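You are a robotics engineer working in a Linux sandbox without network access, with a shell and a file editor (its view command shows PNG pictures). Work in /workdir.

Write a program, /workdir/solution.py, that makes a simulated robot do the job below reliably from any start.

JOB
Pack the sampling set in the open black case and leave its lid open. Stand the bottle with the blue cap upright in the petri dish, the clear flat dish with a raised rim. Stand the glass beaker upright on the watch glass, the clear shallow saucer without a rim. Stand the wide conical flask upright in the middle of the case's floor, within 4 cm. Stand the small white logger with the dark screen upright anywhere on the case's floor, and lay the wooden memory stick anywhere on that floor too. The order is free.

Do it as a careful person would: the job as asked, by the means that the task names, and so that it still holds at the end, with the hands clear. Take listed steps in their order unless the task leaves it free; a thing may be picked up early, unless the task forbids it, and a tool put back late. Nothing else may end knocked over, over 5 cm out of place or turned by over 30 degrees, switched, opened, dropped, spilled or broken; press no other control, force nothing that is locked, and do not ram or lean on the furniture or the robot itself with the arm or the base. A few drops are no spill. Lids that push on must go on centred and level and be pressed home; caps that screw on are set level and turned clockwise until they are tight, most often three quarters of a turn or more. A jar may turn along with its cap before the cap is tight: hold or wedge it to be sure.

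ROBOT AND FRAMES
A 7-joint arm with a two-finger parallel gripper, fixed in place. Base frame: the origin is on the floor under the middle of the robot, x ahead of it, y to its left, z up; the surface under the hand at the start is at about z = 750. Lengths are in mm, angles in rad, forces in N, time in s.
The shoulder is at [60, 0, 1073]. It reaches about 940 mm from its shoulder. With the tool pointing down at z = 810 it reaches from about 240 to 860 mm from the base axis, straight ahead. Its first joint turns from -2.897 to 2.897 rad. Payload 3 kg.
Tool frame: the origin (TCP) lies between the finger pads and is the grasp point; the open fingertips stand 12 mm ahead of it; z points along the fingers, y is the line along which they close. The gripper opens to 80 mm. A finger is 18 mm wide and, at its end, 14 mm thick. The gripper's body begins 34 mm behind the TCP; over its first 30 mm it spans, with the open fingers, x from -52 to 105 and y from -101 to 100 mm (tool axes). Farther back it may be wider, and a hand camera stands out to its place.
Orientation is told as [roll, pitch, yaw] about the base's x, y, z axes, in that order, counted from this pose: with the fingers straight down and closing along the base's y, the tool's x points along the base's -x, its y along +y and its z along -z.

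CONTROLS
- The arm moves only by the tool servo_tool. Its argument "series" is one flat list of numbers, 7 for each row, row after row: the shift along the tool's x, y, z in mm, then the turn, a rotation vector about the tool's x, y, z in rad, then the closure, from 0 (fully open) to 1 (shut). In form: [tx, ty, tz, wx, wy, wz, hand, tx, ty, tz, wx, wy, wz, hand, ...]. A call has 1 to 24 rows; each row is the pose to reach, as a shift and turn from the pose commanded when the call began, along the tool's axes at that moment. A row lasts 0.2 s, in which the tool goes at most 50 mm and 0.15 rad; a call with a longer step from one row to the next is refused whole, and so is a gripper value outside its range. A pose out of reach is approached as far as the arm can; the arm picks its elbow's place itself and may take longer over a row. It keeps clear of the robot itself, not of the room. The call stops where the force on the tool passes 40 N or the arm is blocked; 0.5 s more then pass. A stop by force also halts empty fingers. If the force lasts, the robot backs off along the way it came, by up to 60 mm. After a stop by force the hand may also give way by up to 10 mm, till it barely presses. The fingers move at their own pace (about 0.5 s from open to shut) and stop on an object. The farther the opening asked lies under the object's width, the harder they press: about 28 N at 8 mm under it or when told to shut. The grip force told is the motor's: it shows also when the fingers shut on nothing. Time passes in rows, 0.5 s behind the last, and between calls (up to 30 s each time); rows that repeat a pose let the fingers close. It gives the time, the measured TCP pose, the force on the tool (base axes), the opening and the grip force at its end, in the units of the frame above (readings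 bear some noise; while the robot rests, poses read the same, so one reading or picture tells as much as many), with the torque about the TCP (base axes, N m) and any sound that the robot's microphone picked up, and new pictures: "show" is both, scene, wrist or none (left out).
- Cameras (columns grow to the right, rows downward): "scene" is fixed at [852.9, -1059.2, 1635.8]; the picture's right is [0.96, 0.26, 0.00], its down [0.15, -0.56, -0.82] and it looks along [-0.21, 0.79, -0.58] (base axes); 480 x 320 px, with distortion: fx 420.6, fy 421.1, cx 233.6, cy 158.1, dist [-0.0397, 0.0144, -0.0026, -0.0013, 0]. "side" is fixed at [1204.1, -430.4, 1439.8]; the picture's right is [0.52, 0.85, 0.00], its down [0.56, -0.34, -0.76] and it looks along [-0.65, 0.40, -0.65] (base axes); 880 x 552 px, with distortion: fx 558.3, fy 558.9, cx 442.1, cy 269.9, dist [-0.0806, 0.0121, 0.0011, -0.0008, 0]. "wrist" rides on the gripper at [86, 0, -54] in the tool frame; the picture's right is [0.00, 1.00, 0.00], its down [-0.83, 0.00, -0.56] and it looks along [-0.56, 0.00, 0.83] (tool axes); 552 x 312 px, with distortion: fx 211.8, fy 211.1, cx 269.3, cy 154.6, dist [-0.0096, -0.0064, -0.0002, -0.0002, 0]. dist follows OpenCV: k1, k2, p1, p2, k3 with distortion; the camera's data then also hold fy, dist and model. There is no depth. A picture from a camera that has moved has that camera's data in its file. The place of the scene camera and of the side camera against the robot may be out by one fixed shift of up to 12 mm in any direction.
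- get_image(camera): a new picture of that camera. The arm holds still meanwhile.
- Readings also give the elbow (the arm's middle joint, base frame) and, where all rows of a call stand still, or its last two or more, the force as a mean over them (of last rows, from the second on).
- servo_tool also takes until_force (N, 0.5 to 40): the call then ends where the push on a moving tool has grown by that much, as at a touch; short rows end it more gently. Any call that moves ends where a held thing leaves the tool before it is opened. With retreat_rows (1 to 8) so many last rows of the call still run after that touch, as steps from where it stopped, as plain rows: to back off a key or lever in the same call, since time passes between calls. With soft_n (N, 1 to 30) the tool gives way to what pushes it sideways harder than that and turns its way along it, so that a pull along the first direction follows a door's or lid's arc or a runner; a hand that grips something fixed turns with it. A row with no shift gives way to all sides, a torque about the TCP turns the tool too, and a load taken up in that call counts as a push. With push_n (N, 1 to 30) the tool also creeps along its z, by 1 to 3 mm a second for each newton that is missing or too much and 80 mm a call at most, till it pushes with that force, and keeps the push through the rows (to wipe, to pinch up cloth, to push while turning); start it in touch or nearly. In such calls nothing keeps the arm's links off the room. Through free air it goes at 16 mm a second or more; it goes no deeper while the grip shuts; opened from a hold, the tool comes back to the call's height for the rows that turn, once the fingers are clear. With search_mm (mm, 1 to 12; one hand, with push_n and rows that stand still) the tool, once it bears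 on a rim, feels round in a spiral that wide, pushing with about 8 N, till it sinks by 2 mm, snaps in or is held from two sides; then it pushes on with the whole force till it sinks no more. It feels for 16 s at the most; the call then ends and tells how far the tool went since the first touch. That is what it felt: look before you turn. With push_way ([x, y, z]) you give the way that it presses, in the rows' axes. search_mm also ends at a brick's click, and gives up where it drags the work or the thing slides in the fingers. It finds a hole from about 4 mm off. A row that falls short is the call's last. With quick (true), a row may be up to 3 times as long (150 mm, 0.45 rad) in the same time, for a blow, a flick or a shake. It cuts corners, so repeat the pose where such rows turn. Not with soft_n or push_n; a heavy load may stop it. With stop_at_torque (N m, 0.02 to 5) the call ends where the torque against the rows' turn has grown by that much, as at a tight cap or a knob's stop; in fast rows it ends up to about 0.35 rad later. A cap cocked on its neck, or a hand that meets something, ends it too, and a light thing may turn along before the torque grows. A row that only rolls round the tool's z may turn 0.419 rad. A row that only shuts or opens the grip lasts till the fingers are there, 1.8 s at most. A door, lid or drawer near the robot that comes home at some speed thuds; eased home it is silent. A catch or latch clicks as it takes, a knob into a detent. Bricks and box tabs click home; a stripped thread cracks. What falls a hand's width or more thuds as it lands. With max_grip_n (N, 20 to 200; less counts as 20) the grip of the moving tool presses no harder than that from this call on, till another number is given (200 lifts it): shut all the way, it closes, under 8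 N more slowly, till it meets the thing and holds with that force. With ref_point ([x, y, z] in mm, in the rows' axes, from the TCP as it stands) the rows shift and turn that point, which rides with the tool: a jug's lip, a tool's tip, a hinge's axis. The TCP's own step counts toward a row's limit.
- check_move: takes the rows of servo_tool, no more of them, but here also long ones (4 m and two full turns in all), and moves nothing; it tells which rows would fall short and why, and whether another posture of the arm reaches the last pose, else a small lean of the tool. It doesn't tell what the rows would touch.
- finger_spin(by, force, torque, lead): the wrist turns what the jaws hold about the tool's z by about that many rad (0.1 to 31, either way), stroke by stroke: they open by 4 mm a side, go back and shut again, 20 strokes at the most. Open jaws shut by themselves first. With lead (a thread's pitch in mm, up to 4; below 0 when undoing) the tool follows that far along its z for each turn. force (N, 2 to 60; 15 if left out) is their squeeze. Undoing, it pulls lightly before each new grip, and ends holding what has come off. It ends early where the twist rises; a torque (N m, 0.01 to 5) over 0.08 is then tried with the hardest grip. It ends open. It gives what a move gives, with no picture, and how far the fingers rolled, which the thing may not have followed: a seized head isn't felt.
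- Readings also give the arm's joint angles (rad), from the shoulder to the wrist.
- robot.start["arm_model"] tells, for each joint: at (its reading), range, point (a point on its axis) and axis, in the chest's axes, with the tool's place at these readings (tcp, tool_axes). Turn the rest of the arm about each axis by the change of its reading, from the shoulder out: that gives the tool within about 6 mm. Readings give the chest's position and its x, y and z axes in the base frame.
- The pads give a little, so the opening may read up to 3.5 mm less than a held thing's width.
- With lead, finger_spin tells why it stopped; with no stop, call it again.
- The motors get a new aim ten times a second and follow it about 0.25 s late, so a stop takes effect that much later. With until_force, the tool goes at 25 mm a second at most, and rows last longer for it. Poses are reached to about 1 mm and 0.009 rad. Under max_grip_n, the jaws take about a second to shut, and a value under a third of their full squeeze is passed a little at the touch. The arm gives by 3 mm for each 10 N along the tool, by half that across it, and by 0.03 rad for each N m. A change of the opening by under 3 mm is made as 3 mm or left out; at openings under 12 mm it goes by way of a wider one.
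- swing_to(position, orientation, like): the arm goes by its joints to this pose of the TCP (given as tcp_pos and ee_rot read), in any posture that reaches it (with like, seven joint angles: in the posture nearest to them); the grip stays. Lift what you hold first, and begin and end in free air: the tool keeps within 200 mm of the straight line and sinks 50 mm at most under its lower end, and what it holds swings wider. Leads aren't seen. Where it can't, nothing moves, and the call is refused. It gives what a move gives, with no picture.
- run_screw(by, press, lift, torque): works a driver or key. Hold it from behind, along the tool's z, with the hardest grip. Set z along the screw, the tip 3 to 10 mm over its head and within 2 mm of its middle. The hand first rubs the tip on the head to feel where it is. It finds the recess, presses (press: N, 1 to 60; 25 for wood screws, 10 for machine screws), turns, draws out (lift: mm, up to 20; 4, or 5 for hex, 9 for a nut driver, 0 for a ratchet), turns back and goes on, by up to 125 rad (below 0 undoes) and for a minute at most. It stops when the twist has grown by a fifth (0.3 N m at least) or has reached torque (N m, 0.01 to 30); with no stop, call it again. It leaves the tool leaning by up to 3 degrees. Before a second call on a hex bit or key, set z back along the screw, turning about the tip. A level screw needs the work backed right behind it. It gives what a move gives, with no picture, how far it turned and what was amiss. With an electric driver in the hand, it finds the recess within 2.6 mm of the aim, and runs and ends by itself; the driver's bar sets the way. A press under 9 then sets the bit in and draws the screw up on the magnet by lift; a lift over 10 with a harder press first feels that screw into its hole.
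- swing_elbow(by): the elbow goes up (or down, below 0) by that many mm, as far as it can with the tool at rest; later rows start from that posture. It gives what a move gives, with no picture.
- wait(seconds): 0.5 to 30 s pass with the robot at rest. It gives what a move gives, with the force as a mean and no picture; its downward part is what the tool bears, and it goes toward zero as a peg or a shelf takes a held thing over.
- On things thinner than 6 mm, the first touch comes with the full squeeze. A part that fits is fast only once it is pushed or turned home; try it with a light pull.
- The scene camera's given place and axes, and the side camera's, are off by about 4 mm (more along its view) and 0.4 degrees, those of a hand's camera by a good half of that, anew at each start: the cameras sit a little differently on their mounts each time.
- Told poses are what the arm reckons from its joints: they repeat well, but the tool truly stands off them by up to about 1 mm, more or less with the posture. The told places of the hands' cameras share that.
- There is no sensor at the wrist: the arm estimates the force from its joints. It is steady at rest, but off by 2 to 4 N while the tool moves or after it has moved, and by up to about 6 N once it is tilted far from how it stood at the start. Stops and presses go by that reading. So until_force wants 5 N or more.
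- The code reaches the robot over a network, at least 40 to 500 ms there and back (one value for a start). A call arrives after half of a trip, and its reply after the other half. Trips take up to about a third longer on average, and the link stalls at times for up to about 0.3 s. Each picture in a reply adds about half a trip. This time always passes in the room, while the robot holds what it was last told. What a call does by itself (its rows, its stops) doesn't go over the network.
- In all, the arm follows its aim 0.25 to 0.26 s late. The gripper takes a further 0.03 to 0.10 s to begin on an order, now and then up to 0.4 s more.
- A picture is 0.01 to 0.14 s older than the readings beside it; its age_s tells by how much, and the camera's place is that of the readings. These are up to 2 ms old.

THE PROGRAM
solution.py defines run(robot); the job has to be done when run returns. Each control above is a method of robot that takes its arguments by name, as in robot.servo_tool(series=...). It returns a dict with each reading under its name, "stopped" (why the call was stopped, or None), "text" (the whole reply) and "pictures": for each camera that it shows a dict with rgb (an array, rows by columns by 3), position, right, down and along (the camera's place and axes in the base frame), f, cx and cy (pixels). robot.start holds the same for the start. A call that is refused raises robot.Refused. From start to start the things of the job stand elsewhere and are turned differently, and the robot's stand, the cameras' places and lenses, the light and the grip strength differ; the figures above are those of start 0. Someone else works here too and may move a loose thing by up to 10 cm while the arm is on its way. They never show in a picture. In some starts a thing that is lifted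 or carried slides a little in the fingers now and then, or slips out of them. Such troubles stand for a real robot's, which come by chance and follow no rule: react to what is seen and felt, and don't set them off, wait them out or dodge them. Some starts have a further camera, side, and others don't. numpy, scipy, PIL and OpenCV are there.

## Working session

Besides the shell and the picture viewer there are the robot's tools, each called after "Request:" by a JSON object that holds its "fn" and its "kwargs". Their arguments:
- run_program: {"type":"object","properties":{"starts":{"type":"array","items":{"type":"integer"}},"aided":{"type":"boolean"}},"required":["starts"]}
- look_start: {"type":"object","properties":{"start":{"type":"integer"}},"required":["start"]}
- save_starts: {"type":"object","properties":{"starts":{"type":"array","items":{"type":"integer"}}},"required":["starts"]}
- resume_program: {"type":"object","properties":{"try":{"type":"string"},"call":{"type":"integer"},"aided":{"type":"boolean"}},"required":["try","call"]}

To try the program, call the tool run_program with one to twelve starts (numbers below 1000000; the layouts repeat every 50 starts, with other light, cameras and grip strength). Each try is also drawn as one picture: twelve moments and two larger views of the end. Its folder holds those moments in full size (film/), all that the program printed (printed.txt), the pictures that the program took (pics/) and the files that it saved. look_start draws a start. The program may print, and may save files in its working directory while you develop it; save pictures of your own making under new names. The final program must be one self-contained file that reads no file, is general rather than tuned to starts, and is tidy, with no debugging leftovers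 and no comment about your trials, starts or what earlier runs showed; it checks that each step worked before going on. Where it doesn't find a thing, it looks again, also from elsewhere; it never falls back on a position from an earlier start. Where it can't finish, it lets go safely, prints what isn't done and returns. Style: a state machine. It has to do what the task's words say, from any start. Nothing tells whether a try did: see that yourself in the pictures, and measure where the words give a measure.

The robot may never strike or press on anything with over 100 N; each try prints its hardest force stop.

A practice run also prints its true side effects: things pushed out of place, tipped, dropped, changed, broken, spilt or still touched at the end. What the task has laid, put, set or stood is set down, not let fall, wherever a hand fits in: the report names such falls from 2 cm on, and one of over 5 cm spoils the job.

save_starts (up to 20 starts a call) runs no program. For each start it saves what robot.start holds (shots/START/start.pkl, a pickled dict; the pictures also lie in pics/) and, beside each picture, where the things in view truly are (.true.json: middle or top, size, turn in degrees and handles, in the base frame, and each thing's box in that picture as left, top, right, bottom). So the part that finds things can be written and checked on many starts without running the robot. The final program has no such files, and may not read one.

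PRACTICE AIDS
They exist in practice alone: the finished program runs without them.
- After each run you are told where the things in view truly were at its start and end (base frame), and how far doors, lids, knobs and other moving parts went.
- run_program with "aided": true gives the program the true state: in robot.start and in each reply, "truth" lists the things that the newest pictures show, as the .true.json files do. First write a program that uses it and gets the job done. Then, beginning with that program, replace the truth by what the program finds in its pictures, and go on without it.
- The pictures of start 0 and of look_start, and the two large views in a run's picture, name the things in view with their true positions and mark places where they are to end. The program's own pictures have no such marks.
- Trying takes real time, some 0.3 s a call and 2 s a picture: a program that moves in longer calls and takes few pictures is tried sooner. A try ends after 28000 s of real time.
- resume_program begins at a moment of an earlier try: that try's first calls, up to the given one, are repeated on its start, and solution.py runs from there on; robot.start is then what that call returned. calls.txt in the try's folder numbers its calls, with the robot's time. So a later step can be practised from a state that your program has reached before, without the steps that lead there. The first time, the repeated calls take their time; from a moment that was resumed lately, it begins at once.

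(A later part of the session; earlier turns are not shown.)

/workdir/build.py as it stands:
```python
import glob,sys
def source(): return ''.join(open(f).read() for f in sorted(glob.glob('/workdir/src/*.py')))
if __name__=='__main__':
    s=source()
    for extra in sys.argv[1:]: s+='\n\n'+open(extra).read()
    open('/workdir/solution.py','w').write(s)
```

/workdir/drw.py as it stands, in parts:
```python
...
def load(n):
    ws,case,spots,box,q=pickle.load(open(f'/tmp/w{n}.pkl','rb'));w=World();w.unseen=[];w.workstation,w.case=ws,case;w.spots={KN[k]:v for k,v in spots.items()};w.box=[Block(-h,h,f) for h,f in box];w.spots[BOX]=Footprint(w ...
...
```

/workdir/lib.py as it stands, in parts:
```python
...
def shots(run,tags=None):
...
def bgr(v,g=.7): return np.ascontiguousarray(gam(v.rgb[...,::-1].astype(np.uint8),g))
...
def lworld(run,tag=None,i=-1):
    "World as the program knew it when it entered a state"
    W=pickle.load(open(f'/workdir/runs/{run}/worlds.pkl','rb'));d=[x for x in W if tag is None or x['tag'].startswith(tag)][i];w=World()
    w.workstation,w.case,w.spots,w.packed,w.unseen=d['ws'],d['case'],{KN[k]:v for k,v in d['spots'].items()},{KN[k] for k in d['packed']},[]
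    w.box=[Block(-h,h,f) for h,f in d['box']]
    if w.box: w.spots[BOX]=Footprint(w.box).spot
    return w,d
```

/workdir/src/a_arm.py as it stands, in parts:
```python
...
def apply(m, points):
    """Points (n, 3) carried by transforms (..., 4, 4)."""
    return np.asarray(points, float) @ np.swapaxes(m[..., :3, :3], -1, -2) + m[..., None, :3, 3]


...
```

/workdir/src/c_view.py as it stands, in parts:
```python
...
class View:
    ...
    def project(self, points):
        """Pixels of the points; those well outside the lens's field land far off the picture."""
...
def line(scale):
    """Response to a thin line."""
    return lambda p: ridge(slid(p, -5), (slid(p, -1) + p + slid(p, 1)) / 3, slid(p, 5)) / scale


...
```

Request:
{"fn": "resume_program", "kwargs": {"try": "015_start230", "call": 52, "aided": true}}

```text
start 230: the program ran to its end; ended at 99 s after 8 calls; force stops 0; side effects: none; picture: runs/021_start230/film.png
truly, at the start (base frame, mm): wooden memory stick middle [468.0, 671.0, 851.0], turned 10.0 degrees; tool case top [609.0, 191.0, 754.0], turned -90.0 degrees; room logger middle [686.0, 667.0, 884.0], turned 12.0 degrees; water bottle middle [385.0, 153.0, 818.0], turned 148.0 degrees; petri dish middle [677.0, 281.0, 761.0], turned 0.0 degrees; lab beaker middle [371.0, 283.0, 797.0], turned -121.0 degrees; watch glass middle [677.0, 101.0, 759.0], turned 0.0 degrees; conical flask middle [682.0, -33.0, 822.0], turned 39.0 degrees; cap middle [385.0, 153.0, 879.0], turned 148.0 degrees; tool case lid middle [747.0, 192.0, 933.0], turned to 100.0 degrees (shut 0.0, open 100.0); tool case middle [609.0, 191.0, 770.0], turned -90.0 degrees
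truly, at the end (base frame, mm): wooden memory stick middle [561.0, 270.0, 759.0], turned -59.0 degrees; tool case top [609.0, 191.0, 754.0], turned -90.0 degrees; room logger middle [664.0, 658.0, 884.0], turned 14.0 degrees; water bottle middle [385.0, 153.0, 818.0], turned 148.0 degrees; petri dish middle [677.0, 281.0, 761.0], turned 0.0 degrees; lab beaker middle [371.0, 283.0, 797.0], turned -121.0 degrees; watch glass middle [677.0, 101.0, 759.0], turned 0.0 degrees; conical flask middle [682.0, -33.0, 822.0], turned 39.0 degrees; logger key middle [664.0, 658.0, 923.0], slid to -0.0 (shut 0.0, open 2.0); computer power button middle [715.0, 629.0, 798.0], slid to -0.0 (shut 0.0, open 2.0); lot tag middle [570.0, 762.0, 856.0], turned -12.0 degrees; monitor middle [590.0, 825.0, 946.0], turned 0.0 degrees; brk key middle [611.0, 585.0, 771.0], slid to -0.0 (shut 0.0, open 3.0); pad star key middle [677.0, 557.0, 771.0], slid to -0.0 (shut 0.0, open 3.0); pad slash key middle [658.0, 556.0, 771.0], slid to -0.0 (shut 0.0, open 3.0); desktop computer middle [577.0, 778.0, 798.0], turned 1.0 degrees
truly, parts that move: tool case lid turns from 0 (shut) to 100 (open) degrees: 100 at the start, 100 to 100 on the way, 100 at the end; space key slides from 0 (shut) to 3 (open) mm: -0 at the start, -0 to -0 on the way, -0 at the end; second alt key slides from 0 (shut) to 3 (open) mm: -0 at the start, -0 to -0 on the way, -0 at the end; sys key slides from 0 (shut) to 3 (open) mm: -0 at the start, -0 to -0 on the way, -0 at the end; menu key slides from 0 (shut) to 3 (open) mm: -0 at the start, -0 to -0 on the way, -0 at the end; alt key slides from 0 (shut) to 3 (open) mm: -0 at the start, -0 to -0 on the way, -0 at the end; logger key slides from 0 (shut) to 2 (open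) mm: -0 at the start, -0 to -0 on the way, -0 at the end; prt key slides from 0 (shut) to 3 (open) mm: -0 at the start, -0 to -0 on the way, -0 at the end
93.8 [671.3, 661.4, 903.8] [1.1, -1.1, -3.4] 27.9 18.9 None | room logger [686.0, 666.0, 884.0] 0 12.0
95.4 [671.5, 661.4, 929.0] [0.7, -2.0, -3.9] 27.9 18.6 None | room logger [686.0, 666.0, 909.0] 0 12.0
97.2 [671.5, 661.5, 962.8] [-0.4, -1.6, -3.2] 25.8 0.1 STOP | room logger [664.0, 658.0, 884.0] 0 14.0
97.2 [671.5, 661.5, 962.8] [-0.4, -1.6, -3.2] 25.8 0.1 STOP | room logger [664.0, 658.0, 884.0] 0 14.0
```

Request:
{"fn": "resume_program", "kwargs": {"try": "015_start232", "call": 115, "aided": true}}

```text
start 232: the program ran to its end; ended at 204 s after 8 calls; force stops 0; side effects: conical flask was let fall 5 cm into its place; picture: runs/022_start232/film.png
truly, at the start (base frame, mm): wooden memory stick middle [660.0, -405.0, 851.0], turned 153.0 degrees; tool case top [220.0, -550.0, 754.0], turned -180.0 degrees; room logger middle [651.0, -529.0, 884.0], turned 61.0 degrees; water bottle middle [148.0, -255.0, 818.0], turned 10.0 degrees; petri dish middle [310.0, -618.0, 761.0], turned -90.0 degrees; lab beaker middle [147.0, -360.0, 797.0], turned -81.0 degrees; watch glass middle [130.0, -618.0, 759.0], turned -90.0 degrees; conical flask middle [21.0, -349.0, 822.0], turned -10.0 degrees; tool case lid middle [220.0, -688.0, 933.0], turned to 100.0 degrees (shut 0.0, open 100.0); cap middle [148.0, -255.0, 879.0], turned 10.0 degrees; tool case middle [220.0, -550.0, 770.0], turned -180.0 degrees; small black box middle [268.0, -702.0, 792.0], turned -180.0 degrees; black box lid middle [268.0, -714.0, 793.0], turned -180.0 degrees; left key middle [478.0, -476.0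, 771.0], slid to -0.0 (shut 0.0, open 3.0); second ctrl key middle [478.0, -448.0, 771.0], slid to -0.0 (shut 0.0, open 3.0); down key middle [479.0, -495.0, 771.0], slid to -0.0 (shut 0.0, open 3.0)
truly, at the end (base frame, mm): wooden memory stick middle [299.0, -502.0, 759.0], turned -165.0 degrees; tool case top [220.0, -550.0, 754.0], turned -180.0 degrees; room logger middle [156.0, -502.0, 792.0], turned 45.0 degrees; water bottle middle [308.0, -616.0, 826.0], turned 177.0 degrees; petri dish middle [310.0, -618.0, 761.0], turned -90.0 degrees; lab beaker middle [129.0, -619.0, 811.0], turned 64.0 degrees; watch glass middle [130.0, -618.0, 759.0], turned -90.0 degrees; conical flask middle [15.0, -350.0, 822.0], turned 2.0 degrees; logger key middle [156.0, -502.0, 831.0], slid to -0.0 (shut 0.0, open 2.0); tool case middle [220.0, -550.0, 770.0], turned -180.0 degrees; tool case lid middle [220.0, -688.0, 933.0], turned to 100.0 degrees (shut 0.0, open 100.0); cap middle [308.0, -616.0, 886.0], turned 177.0 degrees
truly, parts that move: tool case lid turns from 0 (shut) to 100 (open) degrees: 100 at the start, 100 to 100 on the way, 100 at the end; left key slides from 0 (shut) to 3 (open) mm: -0 at the start, -0 to -0 on the way, -0 at the end; second ctrl key slides from 0 (shut) to 3 (open) mm: -0 at the start, -0 to -0 on the way, -0 at the end; down key slides from 0 (shut) to 3 (open) mm: -0 at the start, -0 to -0 on the way, -0 at the end; second alt key slides from 0 (shut) to 3 (open) mm: -0 at the start, -0 to -0 on the way, -0 at the end; space key slides from 0 (shut) to 3 (open) mm: -0 at the start, -0 to -0 on the way, -0 at the end; sys key slides from 0 (shut) to 3 (open) mm: -0 at the start, -0 to -0 on the way, -0 at the end; menu key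 slides from 0 (shut) to 3 (open) mm: -0 at the start, -0 to -0 on the way, -0 at the end
197.8 [21.0, -348.7, 876.3] [-2.2, 0.6, -1.5] 36.3 18.9 None | conical flask [21.0, -349.0, 823.0] 0 -10.0
199.5 [20.5, -348.9, 900.9] [-1.2, 1.6, -3.0] 36.3 19.3 None | conical flask [20.0, -349.0, 847.0] 0 -10.0
201.9 [20.4, -349.1, 961.5] [-0.5, -0.2, -2.3] 35.0 0.1 STOP | conical flask [15.0, -350.0, 822.0] 0 2.0
201.9 [20.4, -349.1, 961.5] [-0.5, -0.2, -2.3] 35.0 0.1 STOP | conical flask [15.0, -350.0, 822.0] 0 2.0
```

```bash
cd /workdir && cat src/g_zroom.py && grep -n -v "servo\|swing\|pic" runs/015_start305/log.txt | sed -n 1,75p | cut -c1-170
```

```text
# ---------------------------------------------------------------- making room

MOST_SHIFT, MOST_TURN = 47.0, np.radians(26)
SPARE_AREAS = [Block((-35, -810, -1), (295, -270, 1)), Block((45, 45, COMPUTER_TOP - 1), (290, 170, COMPUTER_TOP + 1))]


def plan_shift(world, kind, tracks, costs, joints, opening, pitch=0.0):
    """The move that takes a thing a short way along one of the tracks of spots, and levels its pitch; or None."""
    options, beside = [], above(world.solids(without=[kind, *SEAT]), world.spots[kind][2])
    for grip in kind.grips:
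        picks, cost = pick_ways(world, kind, grip)
        i, j = grid(best_of(cost, 10), np.arange(len(tracks))).astype(int).T
        stances = stance_at(tracks[j], grip.stances[i, None])
        stances[..., 4] -= pitch * np.cos(grip.stances[i, 3:4])
        paths = np.concatenate([picks[i], straight(picks[i, -1], *np.swapaxes(stances, 0, 1), count=3),
                                straight(stances[:, -1], backed_off(stances[:, -1], APPROACH), count=2)], 1)
        gap = Space(beside, grip.width, kind, grip.stances[0]).hand_gap(paths[:, GRIP_STEP:-2])
        space = Space(world.solids(without=[kind]), grip.opening)
        blocked = (gap.min(1) < np.minimum(3, gap[:, 0] - 3)) | (space.hand_gap(paths).min(1) < 1)
        cost = np.where(blocked, np.inf, cost[i] + costs[j])
        keep = best_of(cost, 30)
        index, postures, cost = space.entries(paths[keep], cost[keep], GRIP_STEP)
        if len(cost):
            options.append((cost.min(), grip, grip.stances[i[keep[index]]], stances[keep[index]], postures, cost))
    for _, grip, helds, stances, postures, cost in sorted(options, key=lambda o: o[0])[:4]:
        route = Space(world.solids(), max(opening, grip.opening)).route(joints, postures, cost)
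        if route:
            return Move(grip, helds[route[1]], route[0], stances[route[1]])
    return None


def plan_freeing(world, kind, joints, opening):
    """The move that stands a hemmed-in thing a little aside, from where it can be packed; or None."""
    spots = shifted(world.spots[kind], np.vstack([ring(way, 0, 16) for way in (50, 80, 110, 140)]))
    inside = np.any([area.placed(world.workstation).distance(spots[:, :3]) <= 0 for area in SPARE_AREAS], 0)
    others = above(world.solids(without=[kind]), spots[0, 2])
    gap = clearance(apply(spot_frame(spots), kind.cover[:, :3]), kind.cover[:, 3], others, 90.0)
    for spot in spots[best_of(np.where(inside & (gap > 25), 60 / gap.clip(1), np.inf), 10)]:
        tracks = np.array([[shifted(spot, LIFT * UP), spot]])
        move, after = plan_shift(world, kind, tracks, np.zeros(1), joints, opening), copy(world)
        after.spots = {**world.spots, kind: spot}
        if move and plan_picking(after, kind, joints, opening):
            return move
    return None


class Footprint:
    """The black box seen from above: its spot, its pitch, and its blocks as they stand level about that spot."""

    def __init__(self, blocks):
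        middle = blocks[0].frame @ pose(at=(0, 0, -12))
        if middle[2, 1] > 0.5:
            middle = middle @ pose(turn(2, np.pi))
        self.on_side, self.pitch = abs(middle[2, 2]) < 0.5, -np.arcsin(middle[2, 0])
        self.half = np.array([76, 27 if self.on_side else 43.5])
        self.spot = shifted(spot_of(middle), -(43.5 if self.on_side else 26) * UP)
        lid = pose(turn(0, -QUARTER * self.on_side)) @ pose(at=(0, 0, 12))
        self.blocks = [BOX_LID.placed(lid), BOX_BODY.placed(lid @ BODY_IN_LID)]

    def gaps(self, points, spots):
        """For the box at each of the spots, the level distances from it to the points."""
        local = apply(inverse(spot_frame(spots)), points) * (1, 1, 0)
        return np.min([block.distance(local) for block in self.blocks], 0)

    def wall_gap(self, case, spots):
        """For the box at each of the spots, how far it stays from the case's walls."""
        corners = apply(inverse(case) @ spot_frame(spots), grid(*[(-h, h) for h in self.half], [0]))
        return ((139, 119) - np.abs(corners[..., :2])).min((1, 2))


def flask_berths(world):
    """The flask's berths that keep clear of the dishes."""
    points = world.berths(FLASK)[0]
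    return points[np.all([np.linalg.norm(points - world.spots[dish][:3], axis=1) > FLASK.radius + dish.radius + 3
                          for dish in SEAT], 0)]


def crowded_berth(world):
    """The berth on which the box leaves the least room, and by how much that is too little."""
    box, berths = Footprint(world.box), flask_berths(world)
    berths = [berths[np.argmax(box.gaps(berths, box.spot))], *(world.spots[dish][:3] for dish in SEAT)]
    lack = (FLASK.radius + 3.5, 33, 33) - box.gaps(berths, box.spot)
    return berths[np.argmax(lack)], lack.max()


def box_in_the_way(world):
    return all(kind in world.spots for kind in (BOX, *SEAT)) and crowded_berth(world)[1] > 0


def nearest(spots, to):
    """Of the spots, the one most like each of the others, above all in its turn."""
    return spots[np.linalg.norm((to[:, None] - spots) * (1, 1, 1, 300), axis=-1).argmin(1)]


def plan_box_shift(world, home, joints, opening):
    """The move that takes a box on its side off a dish, which it may nudge, yet keeps it near its home; or None."""
    box, (x, y, _) = Footprint(world.box), world.in_case([home[:3]])[0]
    yaws = box.spot[3] + wrapped(yaw_of(world.case) + np.radians(np.arange(0, 360, 2.5)) - box.spot[3])
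    steps = np.arange(-75, 76, 1.5)
    spots = grid(x + steps, y + steps, [FLOOR_Z], yaws[np.abs(wrapped(yaws - home[3])) < MOST_TURN])
    spots[:, :3] = apply(world.case, spots[:, :3])
    spots, middles = spots[box.wall_gap(world.case, spots) > 1.5], [block.frame[:3, 3] for block in box.blocks]
    way = np.linalg.norm(apply(spot_frame(spots), middles) - apply(spot_frame(home), middles), axis=-1).max(1)
    dishes, radii = np.array([world.spots[dish][:3] for dish in SEAT]), np.array([dish.radius for dish in SEAT])
    x, y, z = world.in_case(dishes).T
    cornered = np.column_stack([np.sign(x) * np.minimum(np.abs(x) + 8, 138 - radii), np.minimum(y + 8, 75), z])
    spare = np.minimum((box.gaps(apply(world.case, cornered), spots) - radii).min(1) + 4,
                       box.gaps(flask_berths(world), spots).max(1) - FLASK.radius - 1)
    cost = way / 10 + 4 * np.abs(wrapped(spots[:, 3] - home[3])) - 2.4 * np.sqrt(spare.clip(0, 11))
    keep = best_of(np.where((way < MOST_SHIFT) & (spare > 0), cost, np.inf), 4)
    clear = (box.gaps(dishes, spots) - radii).min(1)
    roomy = spots[(clear > 4) & (box.wall_gap(world.case, spots) > 7)]
    if not len(keep) or not len(roomy):
        return None
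    run_ups = nearest(spots[clear > 1], spots[keep])
    landings = nearest(roomy, run_ups)
    tracks = np.stack([shifted(landings, LIFT * UP), *shifted(np.array([landings, run_ups, spots[keep]]), 4 * UP), spots[keep]], 1)
    return plan_shift(world, BOX, tracks, cost[keep], joints, opening, box.pitch)


def plan_box_push(world, home, joints):
    """The swings and the stances by which shut fingers push a flat box off a berth; or None."""
    box, (berth, lack) = Footprint(world.box), crowded_berth(world)
    frame = spot_frame(box.spot)
    local = apply(inverse(frame), [berth])[0, :2]
    face = np.argmax(np.abs(local) - box.half)
    out, touch = np.sign(local[face]) * frame[:3, face], local.clip(25 - box.half, box.half - 25)
    touch[face] = np.sign(local[face]) * box.half[face]
    depths = np.arange(min(lack + 12.5, 26, 38 - np.linalg.norm(box.spot[:3] - home[:3])))
    depth = depths[box.wall_gap(world.case, shifted(box.spot, -depths[:, None] * out)) > -9].max(initial=0)
    x, y, top = apply(frame, [(*touch, 52 - touch[0] * np.sin(box.pitch))])[0]
    stances = grid([x], [y], top - np.array([8, 18]), box.spot[3] + ALL_YAWS, tilts(0, 8, 16, 24, 32))
    ladder = shifted(stances[:, None], np.arange(6, 30, 2)[:, None] * out)
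    stances = ladder[np.arange(len(ladder)), np.argmax(Space(world.box, 0).hand_gap(ladder) > 0, 1)]
    before = shifted(stances, 8 * out)
    paths = np.stack([backed_off(before, APPROACH), backed_off(before, APPROACH / 2), before, shifted(stances, -depth * out)], 1)
    space = Space(world.solids(without=[BOX]), 0)
    gap = np.minimum(space.hand_gap(paths).min(1), Space(world.box, 0).hand_gap(paths[:, :3]).min(1))
    cost = crowding(gap, 3) + 2 * np.abs(stances[:, 4]) + space.posture_cost(before)
    paths, cost = paths[best_of(cost, 20)], cost[best_of(cost, 20)]
    index, postures, cost = space.entries(paths, cost, 2)
    route = Space(world.solids(), 0).route(joints, postures, cost)
    return route and (route[0], paths[index[route[1]]])
1:survey 
2:  ws [358.4 579.1] 0.5 0.53
3:  case [667.9 131.9] 98.3 0.42 {'name': 'tool case', 'top': [673.0, 137.0, 754.0], 'size': [270.0, 230.0], 'yaw': 99.0}
8:  search bottle 2 0.77 e[0.3 0.2] z0 0.4s
9:  search beaker 2 0.58 e[1.  1.2] z0 0.5s
10:  search flask 2 0.66 e[1.7 1.8] z0 0.8s
16:  search logger 2 0.90 e[-0.5  1.3] z-0 y0 0.9s
17:  search wooden memory stick 2 0.57 e[-1.9  0.9] z-0 y0 0.9s
18:  search white memory stick 2 0.71 e[-1.   1.6] z-0 y0 0.9s
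19:inspect_case 
28:  box 0.65 [759.2 216.  805.6] [([742.0, 209.0, 796.0], -84.0, 84), ([761.0, 211.0, 798.0], -86.0, 90)]
29:  search watch glass 4 0.82 e[-1.1  0.8] z0 0.5s
30:  search petri dish 4 0.62 e[0.4 0.4] z0 0.5s
31:choose 
32:  plan wooden memory stick None 1s
33:  plan wooden memory stick w64 tilt-24 n2 1s
34:approach stick
38:  confirm wooden memory stick True 0.83 shift 0.9 single e[-1.1  0.4] z-0 y0 now e[-1.4  0.5] z-0 y-0 
42:  shows wooden memory stick True 0.83 shift 0.7
43:grasp stick
47:try_hold stick
49:  slide [ 0.  0. -0.] true [ 1.4 -1.5 -1. ] 0
50:shift stick
53:release stick
55:  MOVED wooden memory stick [409. 679. 876.] [396. 675. 856.] 90
57:relocate stick
64:  search wooden memory stick 2 0.39 e[0.5 1.5] z0 y-10 0.9s
68:  search wooden memory stick 3 0.39 e[0.9 0.9] z0 y-10 1.3s
71:  search wooden memory stick 3 0.42 e[1.8 2.1] z-0 y-13 2.1s
75:  search wooden memory stick 3 0.48 e[2.8 0.2] z0 y-14 1.5s
78:  search wooden memory stick 3 0.35 e[0.8 0.4] z-0 y-19 1.6s
81:  search wooden memory stick 3 0.54 e[-1.5 -0.7] z-0 y-13 1.3s
82:choose stick
83:  plan wooden memory stick None 1s
84:  plan wooden memory stick w64 tilt-24 n1 1s
85:approach stick
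89:  confirm wooden memory stick False 0.13 shift 2.4 single e[-3.7  0.2] z-0 y-8 now e[-1.5 -0.7] z-0 y-13 
90:relocate stick
96:  search wooden memory stick 2 0.42 e[1.8 1.5] z-0 y-10 0.8s
99:  search wooden memory stick 3 0.49 e[2.5 1. ] z-0 y-12 1.8s
102:  search wooden memory stick 3 0.49 e[2.9 1.3] z0 y-13 1.4s
105:  search wooden memory stick 3 0.52 e[3.3 0.4] z-0 y-13 2.7s
106:choose stick
107:  plan wooden memory stick None 1s
108:  plan wooden memory stick w64 tilt-24 n2 1s
109:approach stick
113:  confirm wooden memory stick True 0.58 shift 3.5 single e[5.9 2.7] z-0 y-13 now e[4.4 1.5] z-0 y-12 
116:relocate stick
122:  search wooden memory stick 2 0.43 e[3.  1.5] z0 y-86 1.7s
125:  search wooden memory stick 3 0.45 e[2.1 0.9] z0 y-86 1.6s
128:  search wooden memory stick 3 0.52 e[2.7 1.2] z0 y-86 1.5s
129:choose stick
130:  plan wooden memory stick None 1s
131:  plan wooden memory stick w64 tilt-24 n2 1s
132:approach stick
136:  confirm wooden memory stick True 0.58 shift 2.5 single e[5.  2.2] z0 y-86 now e[3.9 1.9] z0 y-85 
139:relocate stick
145:  search wooden memory stick 2 0.42 e[1.7 0.8] z-0 y-83 0.9s
148:  search wooden memory stick 3 0.45 e[2.1 0.5] z0 y-83 1.4s
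151:  search wooden memory stick 3 0.45 e[2.8 0.8] z-0 y-86 1.5s
154:  search wooden memory stick 3 0.49 e[3.1 0.1] z-0 y-86 1.5s
157:  search wooden memory stick 3 0.37 e[1.4 0.1] z0 y-91 1.3s
160:  search wooden memory stick 3 0.53 e[-1.2 -0.7] z0 y-86 1.3s
161:choose stick
162:  plan wooden memory stick None 1s
163:  plan wooden memory stick w64 tilt-24 n1 1s
164:approach stick
168:  confirm wooden memory stick True 0.59 shift 5.0 single e[3.4 1.2] z0 y-86 now e[2.7 0.7] z0 y-84 
171:  shows wooden memory stick True 0.39 shift 2.4
172:grasp stick
176:try_hold stick
178:  slide [0. 0. 0.] true [-1.7 -0.7  0. ] 90
179:shift stick
182:  MOVED monitor [540. 776. 946.] [540. 781. 946.] 0
183:  MOVED tag string [535. 801. 860.] [531. 802. 863.] None
```

View /workdir/runs/015_start305/film.png

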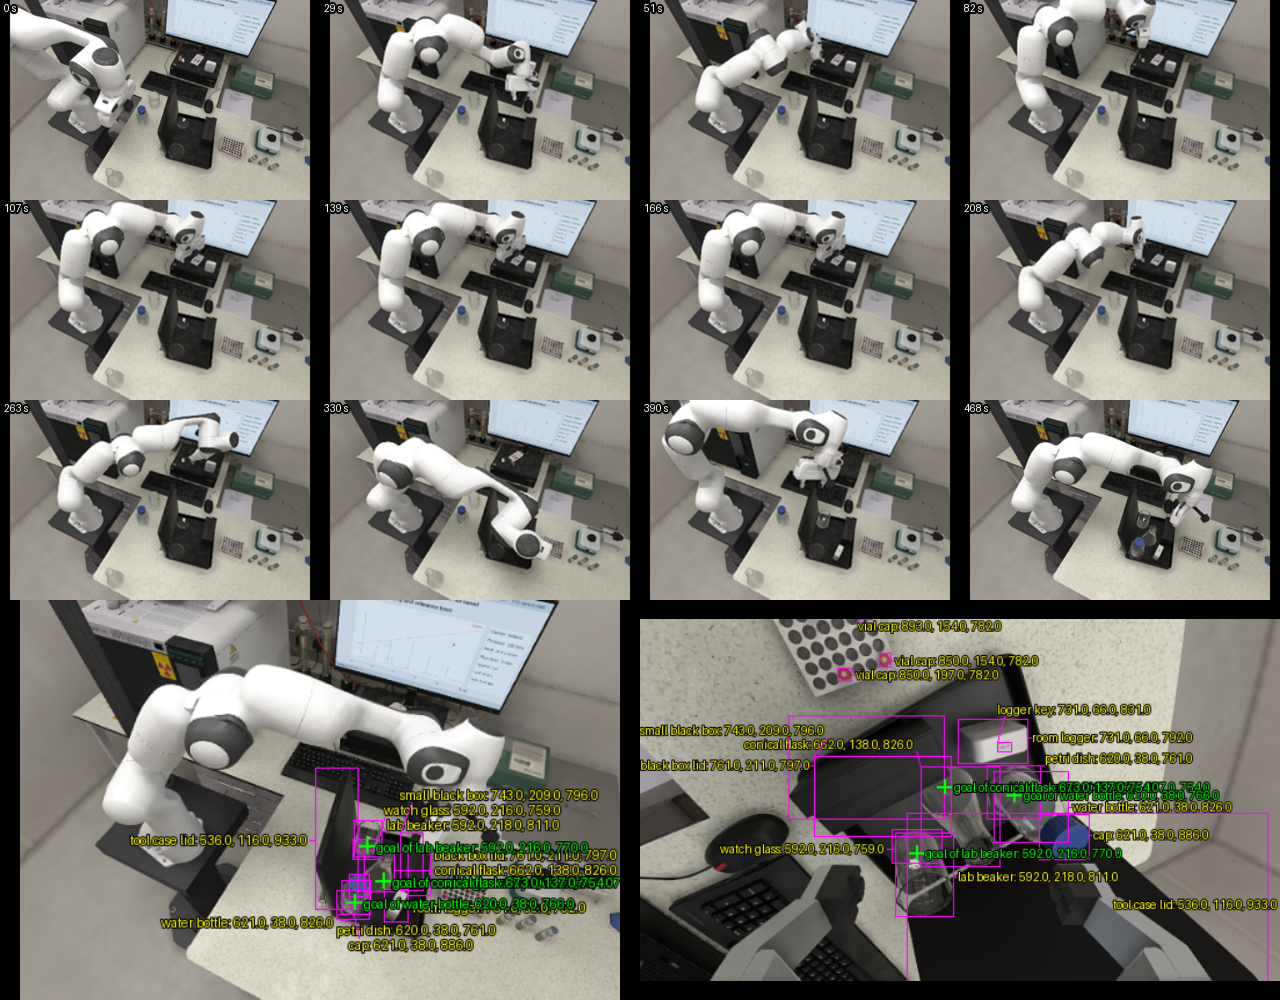

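```bash
cd /workdir && sed -n 43,56p runs/015_start305/log.txt | cut -c1-200; grep -A14 "^grasp stick" runs/015_start349/log.txt | head -15 | cut -c1-200; cat dbg.py; python dbg.py 015_start305 choose "wooden memory stick" 0 2>&1 | tail -40
```

```text
grasp stick
    24 servo 49 [398.2, 678.5, 862.1] [0.9, -1.5, -0.6] 80.0 0.1  
    25 servo 50 [398.0, 678.4, 861.9] [0.7, -1.5, -0.6] 63.0 39.3  
    26 servo 52 [398.5, 677.5, 886.1] [1.5, -3.5, -3.4] 63.0 39.1  
try_hold stick
    27 pic [399.0, 677.0, 876.0] [870.0, 881.0] 13.0 0
  slide [ 0.  0. -0.] true [ 1.4 -1.5 -1. ] 0
shift stick
    28 servo 54 [405.3, 678.4, 888.2] [0.7, -0.3, -0.7] 63.0 39.2 stopped in row 4: the force on the tool changed by as much as was asked; the commanded pose now lies 
    29 servo 55 [408.8, 678.8, 885.9] [2.5, -2.8, -0.8] 63.0 39.2 stopped in row 3: the force on the tool changed by as much as was asked; the commanded pose now lies 
release stick
    30 servo 56 [409.1, 678.0, 886.2] [1.4, 0.6, -1.7] 78.1 0.1  
  MOVED wooden memory stick [409. 679. 876.] [396. 675. 856.] 90
    31 servo 58 [372.0, 670.1, 938.8] [1.0, -1.9, -1.2] 78.1 0.2  
grasp stick
    39 servo 86 [796.0, 303.6, 861.9] [-0.1, -0.9, 0.7] 80.0 0.1  
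    40 servo 87 [796.0, 303.4, 862.0] [-0.1, -1.0, 0.4] 63.2 39.1  
    41 servo 88 [796.0, 301.5, 883.5] [-4.4, -3.5, -4.8] 63.2 39.0  
try_hold stick
    42 pic [796.0, 302.0, 874.0] [867.0, 880.0] -32.0 2
  slide [ 0. -0. -0.] true [-0.2 -2.1 -4. ] 2
shift stick
    43 servo 90 [798.0, 301.0, 885.9] [0.6, -2.1, 0.5] 63.2 38.7 stopped in row 3: the force on the tool changed by as much as was asked; the commanded pose now lies 
    44 servo 92 [803.4, 296.4, 885.3] [-0.3, -0.3, 1.4] 63.2 38.6 stopped in row 4: the force on the tool changed by as much as was asked; the commanded pose now lies 
release stick
    45 servo 93 [803.4, 296.4, 885.3] [-0.1, -0.1, 1.6] 78.0 0.1  
  MOVED wooden memory stick [803. 297. 875.] [781. 310. 851.] 180
    46 servo 95 [771.2, 318.7, 938.0] [-0.1, -0.1, 1.1] 78.0 0.1  
relocate stick
from lib import *
def why(w,kind,joints,opening=80):
    space=Space(w.solids(without=[kind]),opening)
    for grip in kind.grips:
        paths,cost=pick_ways(w,kind,grip);keep=best_of(cost,24);total=cost[keep]+space.posture_cost(paths[keep,GRIP_STEP])
        o=f'w{grip.width}/{grip.opening} t{np.degrees(grip.stances[0,4]):.0f}: hand {len(keep)} post {np.isfinite(total).sum()}'
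        if np.isfinite(total).any():
            keep=keep[best_of(total,14)];idx,post,c=space.entries(paths[keep],cost[keep],GRIP_STEP);o+=f' entries {len(idx)}'
            ways,pl,_=place_ways(w,kind,grip.stances[keep][0],grip.opening);o+=f' | ways {len(pl)} entries {len(space.entries(ways[:8],pl[:8],SET_STEP)[2])}'
            if len(idx) and len(pl):
                r=Space(w.solids(),opening).route(joints,post,c);o+=f' route {bool(r)}'
                if r:
                    k=r[1];o+=f' onward {bool(plan_placing(w,kind,grip.stances[keep][idx[k]],grip,space.follow(post[k],paths[keep][idx[k],None])[0][0]))}'
        if len(keep): print(o)
if __name__=='__main__':
    w,d=lworld(sys.argv[1],sys.argv[2],int(sys.argv[4]) if len(sys.argv)>4 else -1);print({k.name:v for k,v in w.spots.items()});why(w,[k for k in PACKING_ORDER if sys.argv[3] in k.name][0],d['joints'])
{'bottle': array([358.27, 135.23, 750.  ,   0.  ]), 'beaker': array([366.98, 282.24, 750.  ,   0.  ]), 'flask': array([ 385.71, -228.21,  750.  ,    0.  ]), 'logger': array([626.5 , 644.26, 846.  ,  -3.14]), 'wooden memory stick': array([397.11, 678.91, 846.  ,   0.23]), 'white memory stick': array([423.96, 669.62, 846.  ,   0.36]), 'black box': array([747.25, 214.66, 761.8 ,  -1.45]), 'watch glass': array([590.86, 216.78, 754.  ,   0.  ]), 'petri dish': array([620.43,  38.4 , 754.  ,   0.  ])}
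w64/78 t-48: hand 1 post 1 entries 0 | ways 0 entries 0
w64/78 t-36: hand 1 post 1 entries 3 | ways 0 entries 0
w64/78 t-24: hand 1 post 1 entries 0 | ways 9 entries 8
w64/78 t-12: hand 1 post 1 entries 3 | ways 0 entries 0
w64/78 t12: hand 1 post 0
w64/78 t24: hand 1 post 1 entries 0 | ways 7 entries 7
w64/78 t36: hand 1 post 1 entries 3 | ways 0 entries 0
w64/78 t48: hand 1 post 1 entries 3 | ways 0 entries 0
```

```bash
cd /workdir && sed -n 160,192p runs/015_start305/log.txt | cut -c1-220; grep -h "plan wooden memory stick w64" runs/0*/log.txt | wc -l; grep -l "plan wooden memory stick w64" runs/0*/log.txt; grep -B12 -A3 "held thing left" runs/014_start216/log.txt | head -24 | cut -c1-200; echo; grep -c "as much as was asked" runs/01[345]*/log.txt | tr '\n' ' '
```

```text
  search wooden memory stick 3 0.53 e[-1.2 -0.7] z0 y-86 1.3s
choose stick
  plan wooden memory stick None 1s
  plan wooden memory stick w64 tilt-24 n1 1s
approach stick
    98 swing 198 [579.5, 558.5, 1108.9] [0.8, 0.1, 0.6] 78.1 0.0  
    99 swing 200 [381.4, 670.6, 923.7] [0.8, 0.2, -1.0] 78.1 0.1  
    100 pic [396.0, 675.0, 856.0] [846.0, 867.0] 99.0 90
  confirm wooden memory stick True 0.59 shift 5.0 single e[3.4 1.2] z0 y-86 now e[2.7 0.7] z0 y-84 
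    101 servo 202 [392.9, 674.2, 892.3] [0.2, -0.8, -0.9] 78.1 0.1  
    102 pic [396.0, 675.0, 856.0] [846.0, 867.0] 99.0 90
  shows wooden memory stick True 0.39 shift 2.4
grasp stick
    103 servo 205 [399.2, 675.5, 860.8] [1.3, -0.2, -0.4] 78.1 0.0  
    104 servo 206 [399.2, 675.5, 860.8] [1.7, -0.2, -0.1] 63.4 39.3  
    105 servo 208 [399.7, 675.6, 886.1] [1.6, -2.1, -0.7] 63.4 39.6  
try_hold stick
    106 pic [397.0, 675.0, 882.0] [871.0, 892.0] 133.0 90
  slide [0. 0. 0.] true [-1.7 -0.7  0. ] 90
shift stick
    107 servo 214 [497.7, 674.0, 885.7] [0.8, -0.3, -0.2] 63.4 38.6 stopped in row 22: the force on the tool changed by as much as was asked; the commanded pose now lie 
    108 servo 217 [505.3, 675.0, 869.0] [1.8, 1.2, 1.9] 63.4 39.0 stopped in row 9: the force on the tool changed by as much as was asked; the commanded pose now lies 
  MOVED monitor [540. 776. 946.] [540. 781. 946.] 0
  MOVED tag string [535. 801. 860.] [531. 802. 863.] None
release stick
    109 servo 218 [504.8, 674.8, 869.7] [0.3, 1.5, 1.3] 78.2 0.3  
  MOVED wooden memory stick [502. 674. 865.] [490. 663. 856.] 90
  MOVED tag string [531. 802. 863.] [532. 810. 869.] None
    110 servo 220 [491.5, 671.8, 933.0] [1.0, -0.3, 0.2] 78.4 0.2  
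  MOVED monitor [541. 781. 946.] [550. 787. 946.] 0
  MOVED tag string [532. 810. 869.] [546. 807. 865.] None
relocate stick
    111 swing 223 [611.8, 492.4, 1018.5] [0.3, 0.5, -1.5] 78.4 0.0  
18
runs/009_start113/log.txt
runs/010_start117/log.txt
runs/012_start117/log.txt
runs/012_start120/log.txt
runs/013_start117/log.txt
runs/013_start220/log.txt
runs/014_start206/log.txt
runs/014_start216/log.txt
runs/014_start247/log.txt
runs/014_start249/log.txt
runs/015_start305/log.txt
runs/015_start349/log.txt
    34 pic [785.0, 152.0, 851.0] [846.0, 856.0] -96.0 0
  shows wooden memory stick True 0.75 shift 0.6
grasp stick
    35 servo 72 [784.5, 152.7, 859.5] [-1.0, 0.3, 1.8] 80.1 0.0  
    36 servo 74 [784.4, 152.7, 859.4] [-0.9, 0.5, 1.9] 63.0 36.9  
    37 servo 75 [784.4, 152.8, 884.9] [-1.4, 1.1, 1.3] 63.0 36.4  
try_hold stick
    38 pic [785.0, 152.0, 877.0] [871.0, 883.0] -96.0 1
  slide [0. 0. 0.] true [ 0.5 -0.   0. ] 1
carry stick
    39 swing 77 [784.6, 152.0, 1055.1] [-0.2, 0.2, 1.0] 63.0 36.6  
    40 swing 79 [608.1, -158.1, 1119.3] [-0.9, 0.9, 1.7] 63.0 36.5  
    41 swing 80 [572.6, -238.2, 1005.0] [-2.6, -1.6, 0.5] 52.8 0.1 the held thing left the tool; the commanded pose is now the measured one ['heard: thud']
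recover stick
    42 servo 81 [574.0, -234.4, 1005.8] [-2.0, 0.4, 1.4] 80.1 0.1  
  MOVED wooden memory stick [ 621. -291.  767.] [ 611. -296.  759.] 180
--
    136 swing 228 [637.0, -272.4, 1007.9] [-1.1, 0.3, 2.8] 80.1 0.1  
    137 pic [559.0, -221.0, 826.0] [754.0, 899.0] 32.0 0
  confirm beaker False 0.28 shift 0.5 single e[1.4 0.7] z1 now e[1.3 0.1] z1 spout -1
  confirm beaker False 0.36 shift 5.0 single e[-2.1 -3.4] z1 now e[1.3 0.1] z1 spout -1
  confirm beaker False 0.25 shift 1.8 single e[-0.5  0.5] z1 now e[1.3 0.1] z1 spout -1
    138 swing 231 [594.9, -240.4, 989.3] [-0.2, -1.1, 3.0] 80.1 0.1  
    139 swing 233 [596.4, -248.0, 992.2] [-2.7, 0.7, 1.4] 80.1 0.1  

runs/013_start117/log.txt:6 runs/013_start128/log.txt:5 runs/013_start151/log.txt:7 runs/013_start168/log.txt:6 runs/013_start212/log.txt:5 runs/013_start220/log.txt:6 runs/013_start221/log.txt:8 runs/013_start222/log.txt:4 runs/014_start205/log.txt:4 runs/014_start206/log.txt:5 runs/014_start211/log.txt:7 runs/014_start216/log.txt:4 runs/014_start219/log.txt:5 runs/014_start225/log.txt:5 runs/014_start229/log.txt:5 runs/014_start235/log.txt:5 runs/014_start241/log.txt:5 runs/014_start246/log.txt:5 runs/014_start247/log.txt:5 runs/014_start249/log.txt:6 runs/015_start208/log.txt:4 runs/015_start210/log.txt:5 runs/015_start223/log.txt:5 runs/015_start224/log.txt:5 runs/015_start227/log.txt:5 runs/015_start230/log.txt:4 runs/015_start231/log.txt:5 runs/015_start232/log.txt:4 runs/015_start233/log.txt:5 runs/015_start234/log.txt:4 runs/015_start305/log.txt:11 runs/015_start349/log.txt:7 
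```

```bash
cd /workdir && sed -n 1,130p src/c_view.py
```

```text
# ---------------------------------------------------------------- pictures

def blur(image, sigma):
    return cv2.GaussianBlur(image, (0, 0), sigma)


def told_frame(picture):
    axes = np.array([picture[k] for k in ("right", "down", "along")]).T
    return pose(Rotation.from_matrix(axes).as_matrix(), picture["position"])


class View:
    """One picture with its camera, and the parts of it that the robot itself doesn't cover."""

    def __init__(self, picture, joints, opening, on_wrist_at=None):
        self.on_wrist = on_wrist_at is not None
        self.frame = on_wrist_at if self.on_wrist else told_frame(picture)
        self.focal = np.array([picture["f"], picture.get("fy", picture["f"])])
        self.centre = np.array([picture["cx"], picture["cy"]])
        self.dist = np.array(picture.get("dist", np.zeros(5)), float)
        self.rgb = np.asarray(picture["rgb"], np.float32)
        self.free = self.unmasked(link_frames(joints), opening)
        grey = self.rgb.mean(2)
        light = (grey > np.percentile(grey, 80)) & (grey < 250) & (self.free > 0)
        self.white = np.median(self.rgb[light], 0) if light.sum() > 50 else np.full(3, 200.0)
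        self.white = (self.white * max(1.0, 150 / self.white.mean())).astype(np.float32)
        self.grey = grey / self.white.mean()
        self.tone, self.shade = np.sqrt(self.grey + 0.02), np.log(self.grey + 0.08)
        red, green, blue = np.moveaxis(blur(self.rgb, 0.6) / self.white, 2, 0)
        self.blue = (blue - np.maximum(red, green)) / (blue + 0.08)
        self.wood = np.minimum(red - blue, 2.5 * np.minimum(green - blue, red - green)) / (red + 0.08)

    @property
    def eye(self):
        return self.frame[:3, 3]

    def unmasked(self, frames, opening):
        hand = hand_balls(opening)[:-3]
        centres, radii = apply(frames[7], hand[:, :3]), hand[:, 3] + 1.5
        if not self.on_wrist:
            arm, arm_radii = arm_balls(frames)
            trunk = np.vstack([segment(SHOULDER - 330 * UP, SHOULDER, 6), segment(SHOULDER, frames[2, :3, 3], 5)])
            centres = np.vstack([centres, arm, trunk])
            radii = np.concatenate([radii, arm_radii, np.full(len(trunk), 95.0)])
        free = np.ones(self.rgb.shape[:2], np.float32)
        depth = (centres - self.eye) @ self.frame[:3, 2]
        for pixel, radius, z in zip(self.project(centres), radii, depth):
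            if z > 25 and pixel[0] > -5000:
                cv2.circle(free, tuple(int(v) for v in np.round(pixel)), int(radius * self.focal[0] / z + 1), 0, -1)
        free[:2], free[-2:], free[:, :2], free[:, -2:] = 0, 0, 0, 0
        return free

    def project(self, points):
        """Pixels of the points; those well outside the lens's field land far off the picture."""
        p = (points - self.eye) @ self.frame[:3, :3]
        depth = np.maximum(p[..., 2], 1e-3)
        x, y = p[..., 0] / depth, p[..., 1] / depth
        r = x * x + y * y
        k1, k2, p1, p2, k3 = self.dist
        gain = 1 + r * (k1 + r * (k2 + r * k3))
        bent = np.stack([x * gain + 2 * p1 * x * y + p2 * (r + 2 * x * x),
                         y * gain + 2 * p2 * x * y + p1 * (r + 2 * y * y)], -1)
        return np.where((r < 3)[..., None], self.centre + self.focal * bent, -1e4)

    def on_level(self, pixels, z):
        """Where the pixels' rays meet the level z."""
        matrix = np.array([[self.focal[0], 0, self.centre[0]], [0, self.focal[1], self.centre[1]], [0, 0, 1]])
        flat = cv2.undistortPoints(np.asarray(pixels, float).reshape(-1, 1, 2), matrix, self.dist)[:, 0]
        rays = np.column_stack([flat, np.ones(len(flat))]) @ self.frame[:3, :3].T
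        return self.eye + rays * ((z - self.eye[2]) / np.minimum(rays[:, 2], -1e-3))[:, None]

    @staticmethod
    def read(image, pixels):
        """The image's values at the pixels (..., 2), zero outside."""
        flat = pixels.reshape(-1, 2).astype(np.float32)
        spare = 512 - len(flat) % 512
        rows = np.vstack([flat, np.zeros((spare, 2), np.float32)]).reshape(-1, 512, 2)
        values = cv2.remap(image, rows, None, cv2.INTER_LINEAR).reshape((-1,) + image.shape[2:])
        return values[:len(flat)].reshape(pixels.shape[:-1] + image.shape[2:])

    def sees(self, points, solids=(), pixels=None):
        """Which points lie in the picture, behind neither the robot nor one of the solids."""
        seen = self.read(self.free, self.project(points) if pixels is None else pixels) > 0.99
        for solid in solids:
            if seen.any():
                seen[seen] = ~solid.hides(self.eye, points[seen])
        return seen

    def darkness(self):
        return np.clip((0.62 - blur(self.grey, 0.8)) / 0.3, 0, 1)


class Chart:
    """A level grid of cells round a point, on which pictures are laid flat."""

    def __init__(self, middle, reach, cell):
        self.cell = cell
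        steps = np.arange(-round(reach / cell), round(reach / cell) + 1) * cell
        self.xy = np.stack(np.meshgrid(middle[0] + steps, middle[1] + steps), -1)
        self.shape = self.xy.shape[:2]

    def points(self, z):
        return np.dstack([self.xy, np.broadcast_to(z, self.shape)])

    def lay(self, view, image, z, solids=()):
        """The image as it falls on the level z, and the cells that the view sees."""
        points = self.points(z)
        pixels = view.project(points)
        return view.read(image, pixels), view.sees(points, solids, pixels).astype(np.float32)

    def shifts(self, layer, offsets):
        """For each offset, the layer's values at that offset from every cell."""
        steps = np.round(np.asarray(offsets)[:, :2] / self.cell).astype(int)
        pad = np.abs(steps).max()
        wide = np.pad(layer, pad)
        return [wide[y:y + self.shape[0], x:x + self.shape[1]] for x, y in steps + pad]

    def peaks(self, score, count=1, apart=0.0):
        """The cells and values of the highest scores, each that far from the better ones."""
        found = []
        for _ in range(count):
            at = np.unravel_index(np.argmax(score), self.shape)
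            if score[at] > 0 or not found:
                found.append((at, float(score[at])))
                score = np.where(np.abs(self.xy - self.xy[at]).max(-1) < apart, 0, score) if count > 1 else score
        return found
```

```bash
cd /workdir && cat > t34.py <<'E'
from lib import *
rows=[]
for run in ['015_start305','015_start230','015_start232','015_start349','015_start210','015_start224']:
    w,d=lworld(run,'choose',0);S=[s for s in shots(run) if s['cam']=='wrist' and s['tag'].startswith('survey')]
    best=None
    for s in S:
        v=s['view'];g=np.stack(np.meshgrid(np.arange(-20,360,1.),np.arange(300,-20,-1.)),-1);P=apply(w.workstation,np.concatenate([g,np.full(g.shape[:2]+(1,),100.)],-1).reshape(-1,3))
        px=v.project(P);px=px[0] if isinstance(px,tuple) else px
        px=px.reshape(g.shape).astype(np.float32);H,W=v.rgb.shape[:2]
        ins=((px[...,0]>0)&(px[...,0]<W)&(px[...,1]>0)&(px[...,1]<H)).mean()*np.ptp(px[100:200,100:200,0])
        if best is None or ins>best[0]: best=ins,cv2.remap(bgr(v,.5),px[...,0],px[...,1],cv2.INTER_LINEAR)
    im=best[1]
    for x in range(0,351,50): cv2.line(im,(x+20,310),(x+20,320),(0,255,255))
    for y in range(0,301,50): cv2.line(im,(0,300-y),(10,300-y),(0,255,255))
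    rows.append(im)
cv2.imwrite('v/foot.png',np.vstack([np.hstack(rows[:3]),np.hstack(rows[3:])]))
E
python t34.py; python - <<'E'
import json,glob
for f in glob.glob('/workdir/shots/8/pics/*true.json')[:1]:
    for t in json.load(open(f)):
        if any(k in t['name'] for k in('monitor','tag','computer','stick','logger')): print({k:v for k,v in t.items() if k!='box'})
E
```

```text
Traceback (most recent call last):
  File "<stdin>", line 4, in <module>
  File "<stdin>", line 4, in <genexpr>
TypeError: string indices must be integers, not 'str'
```

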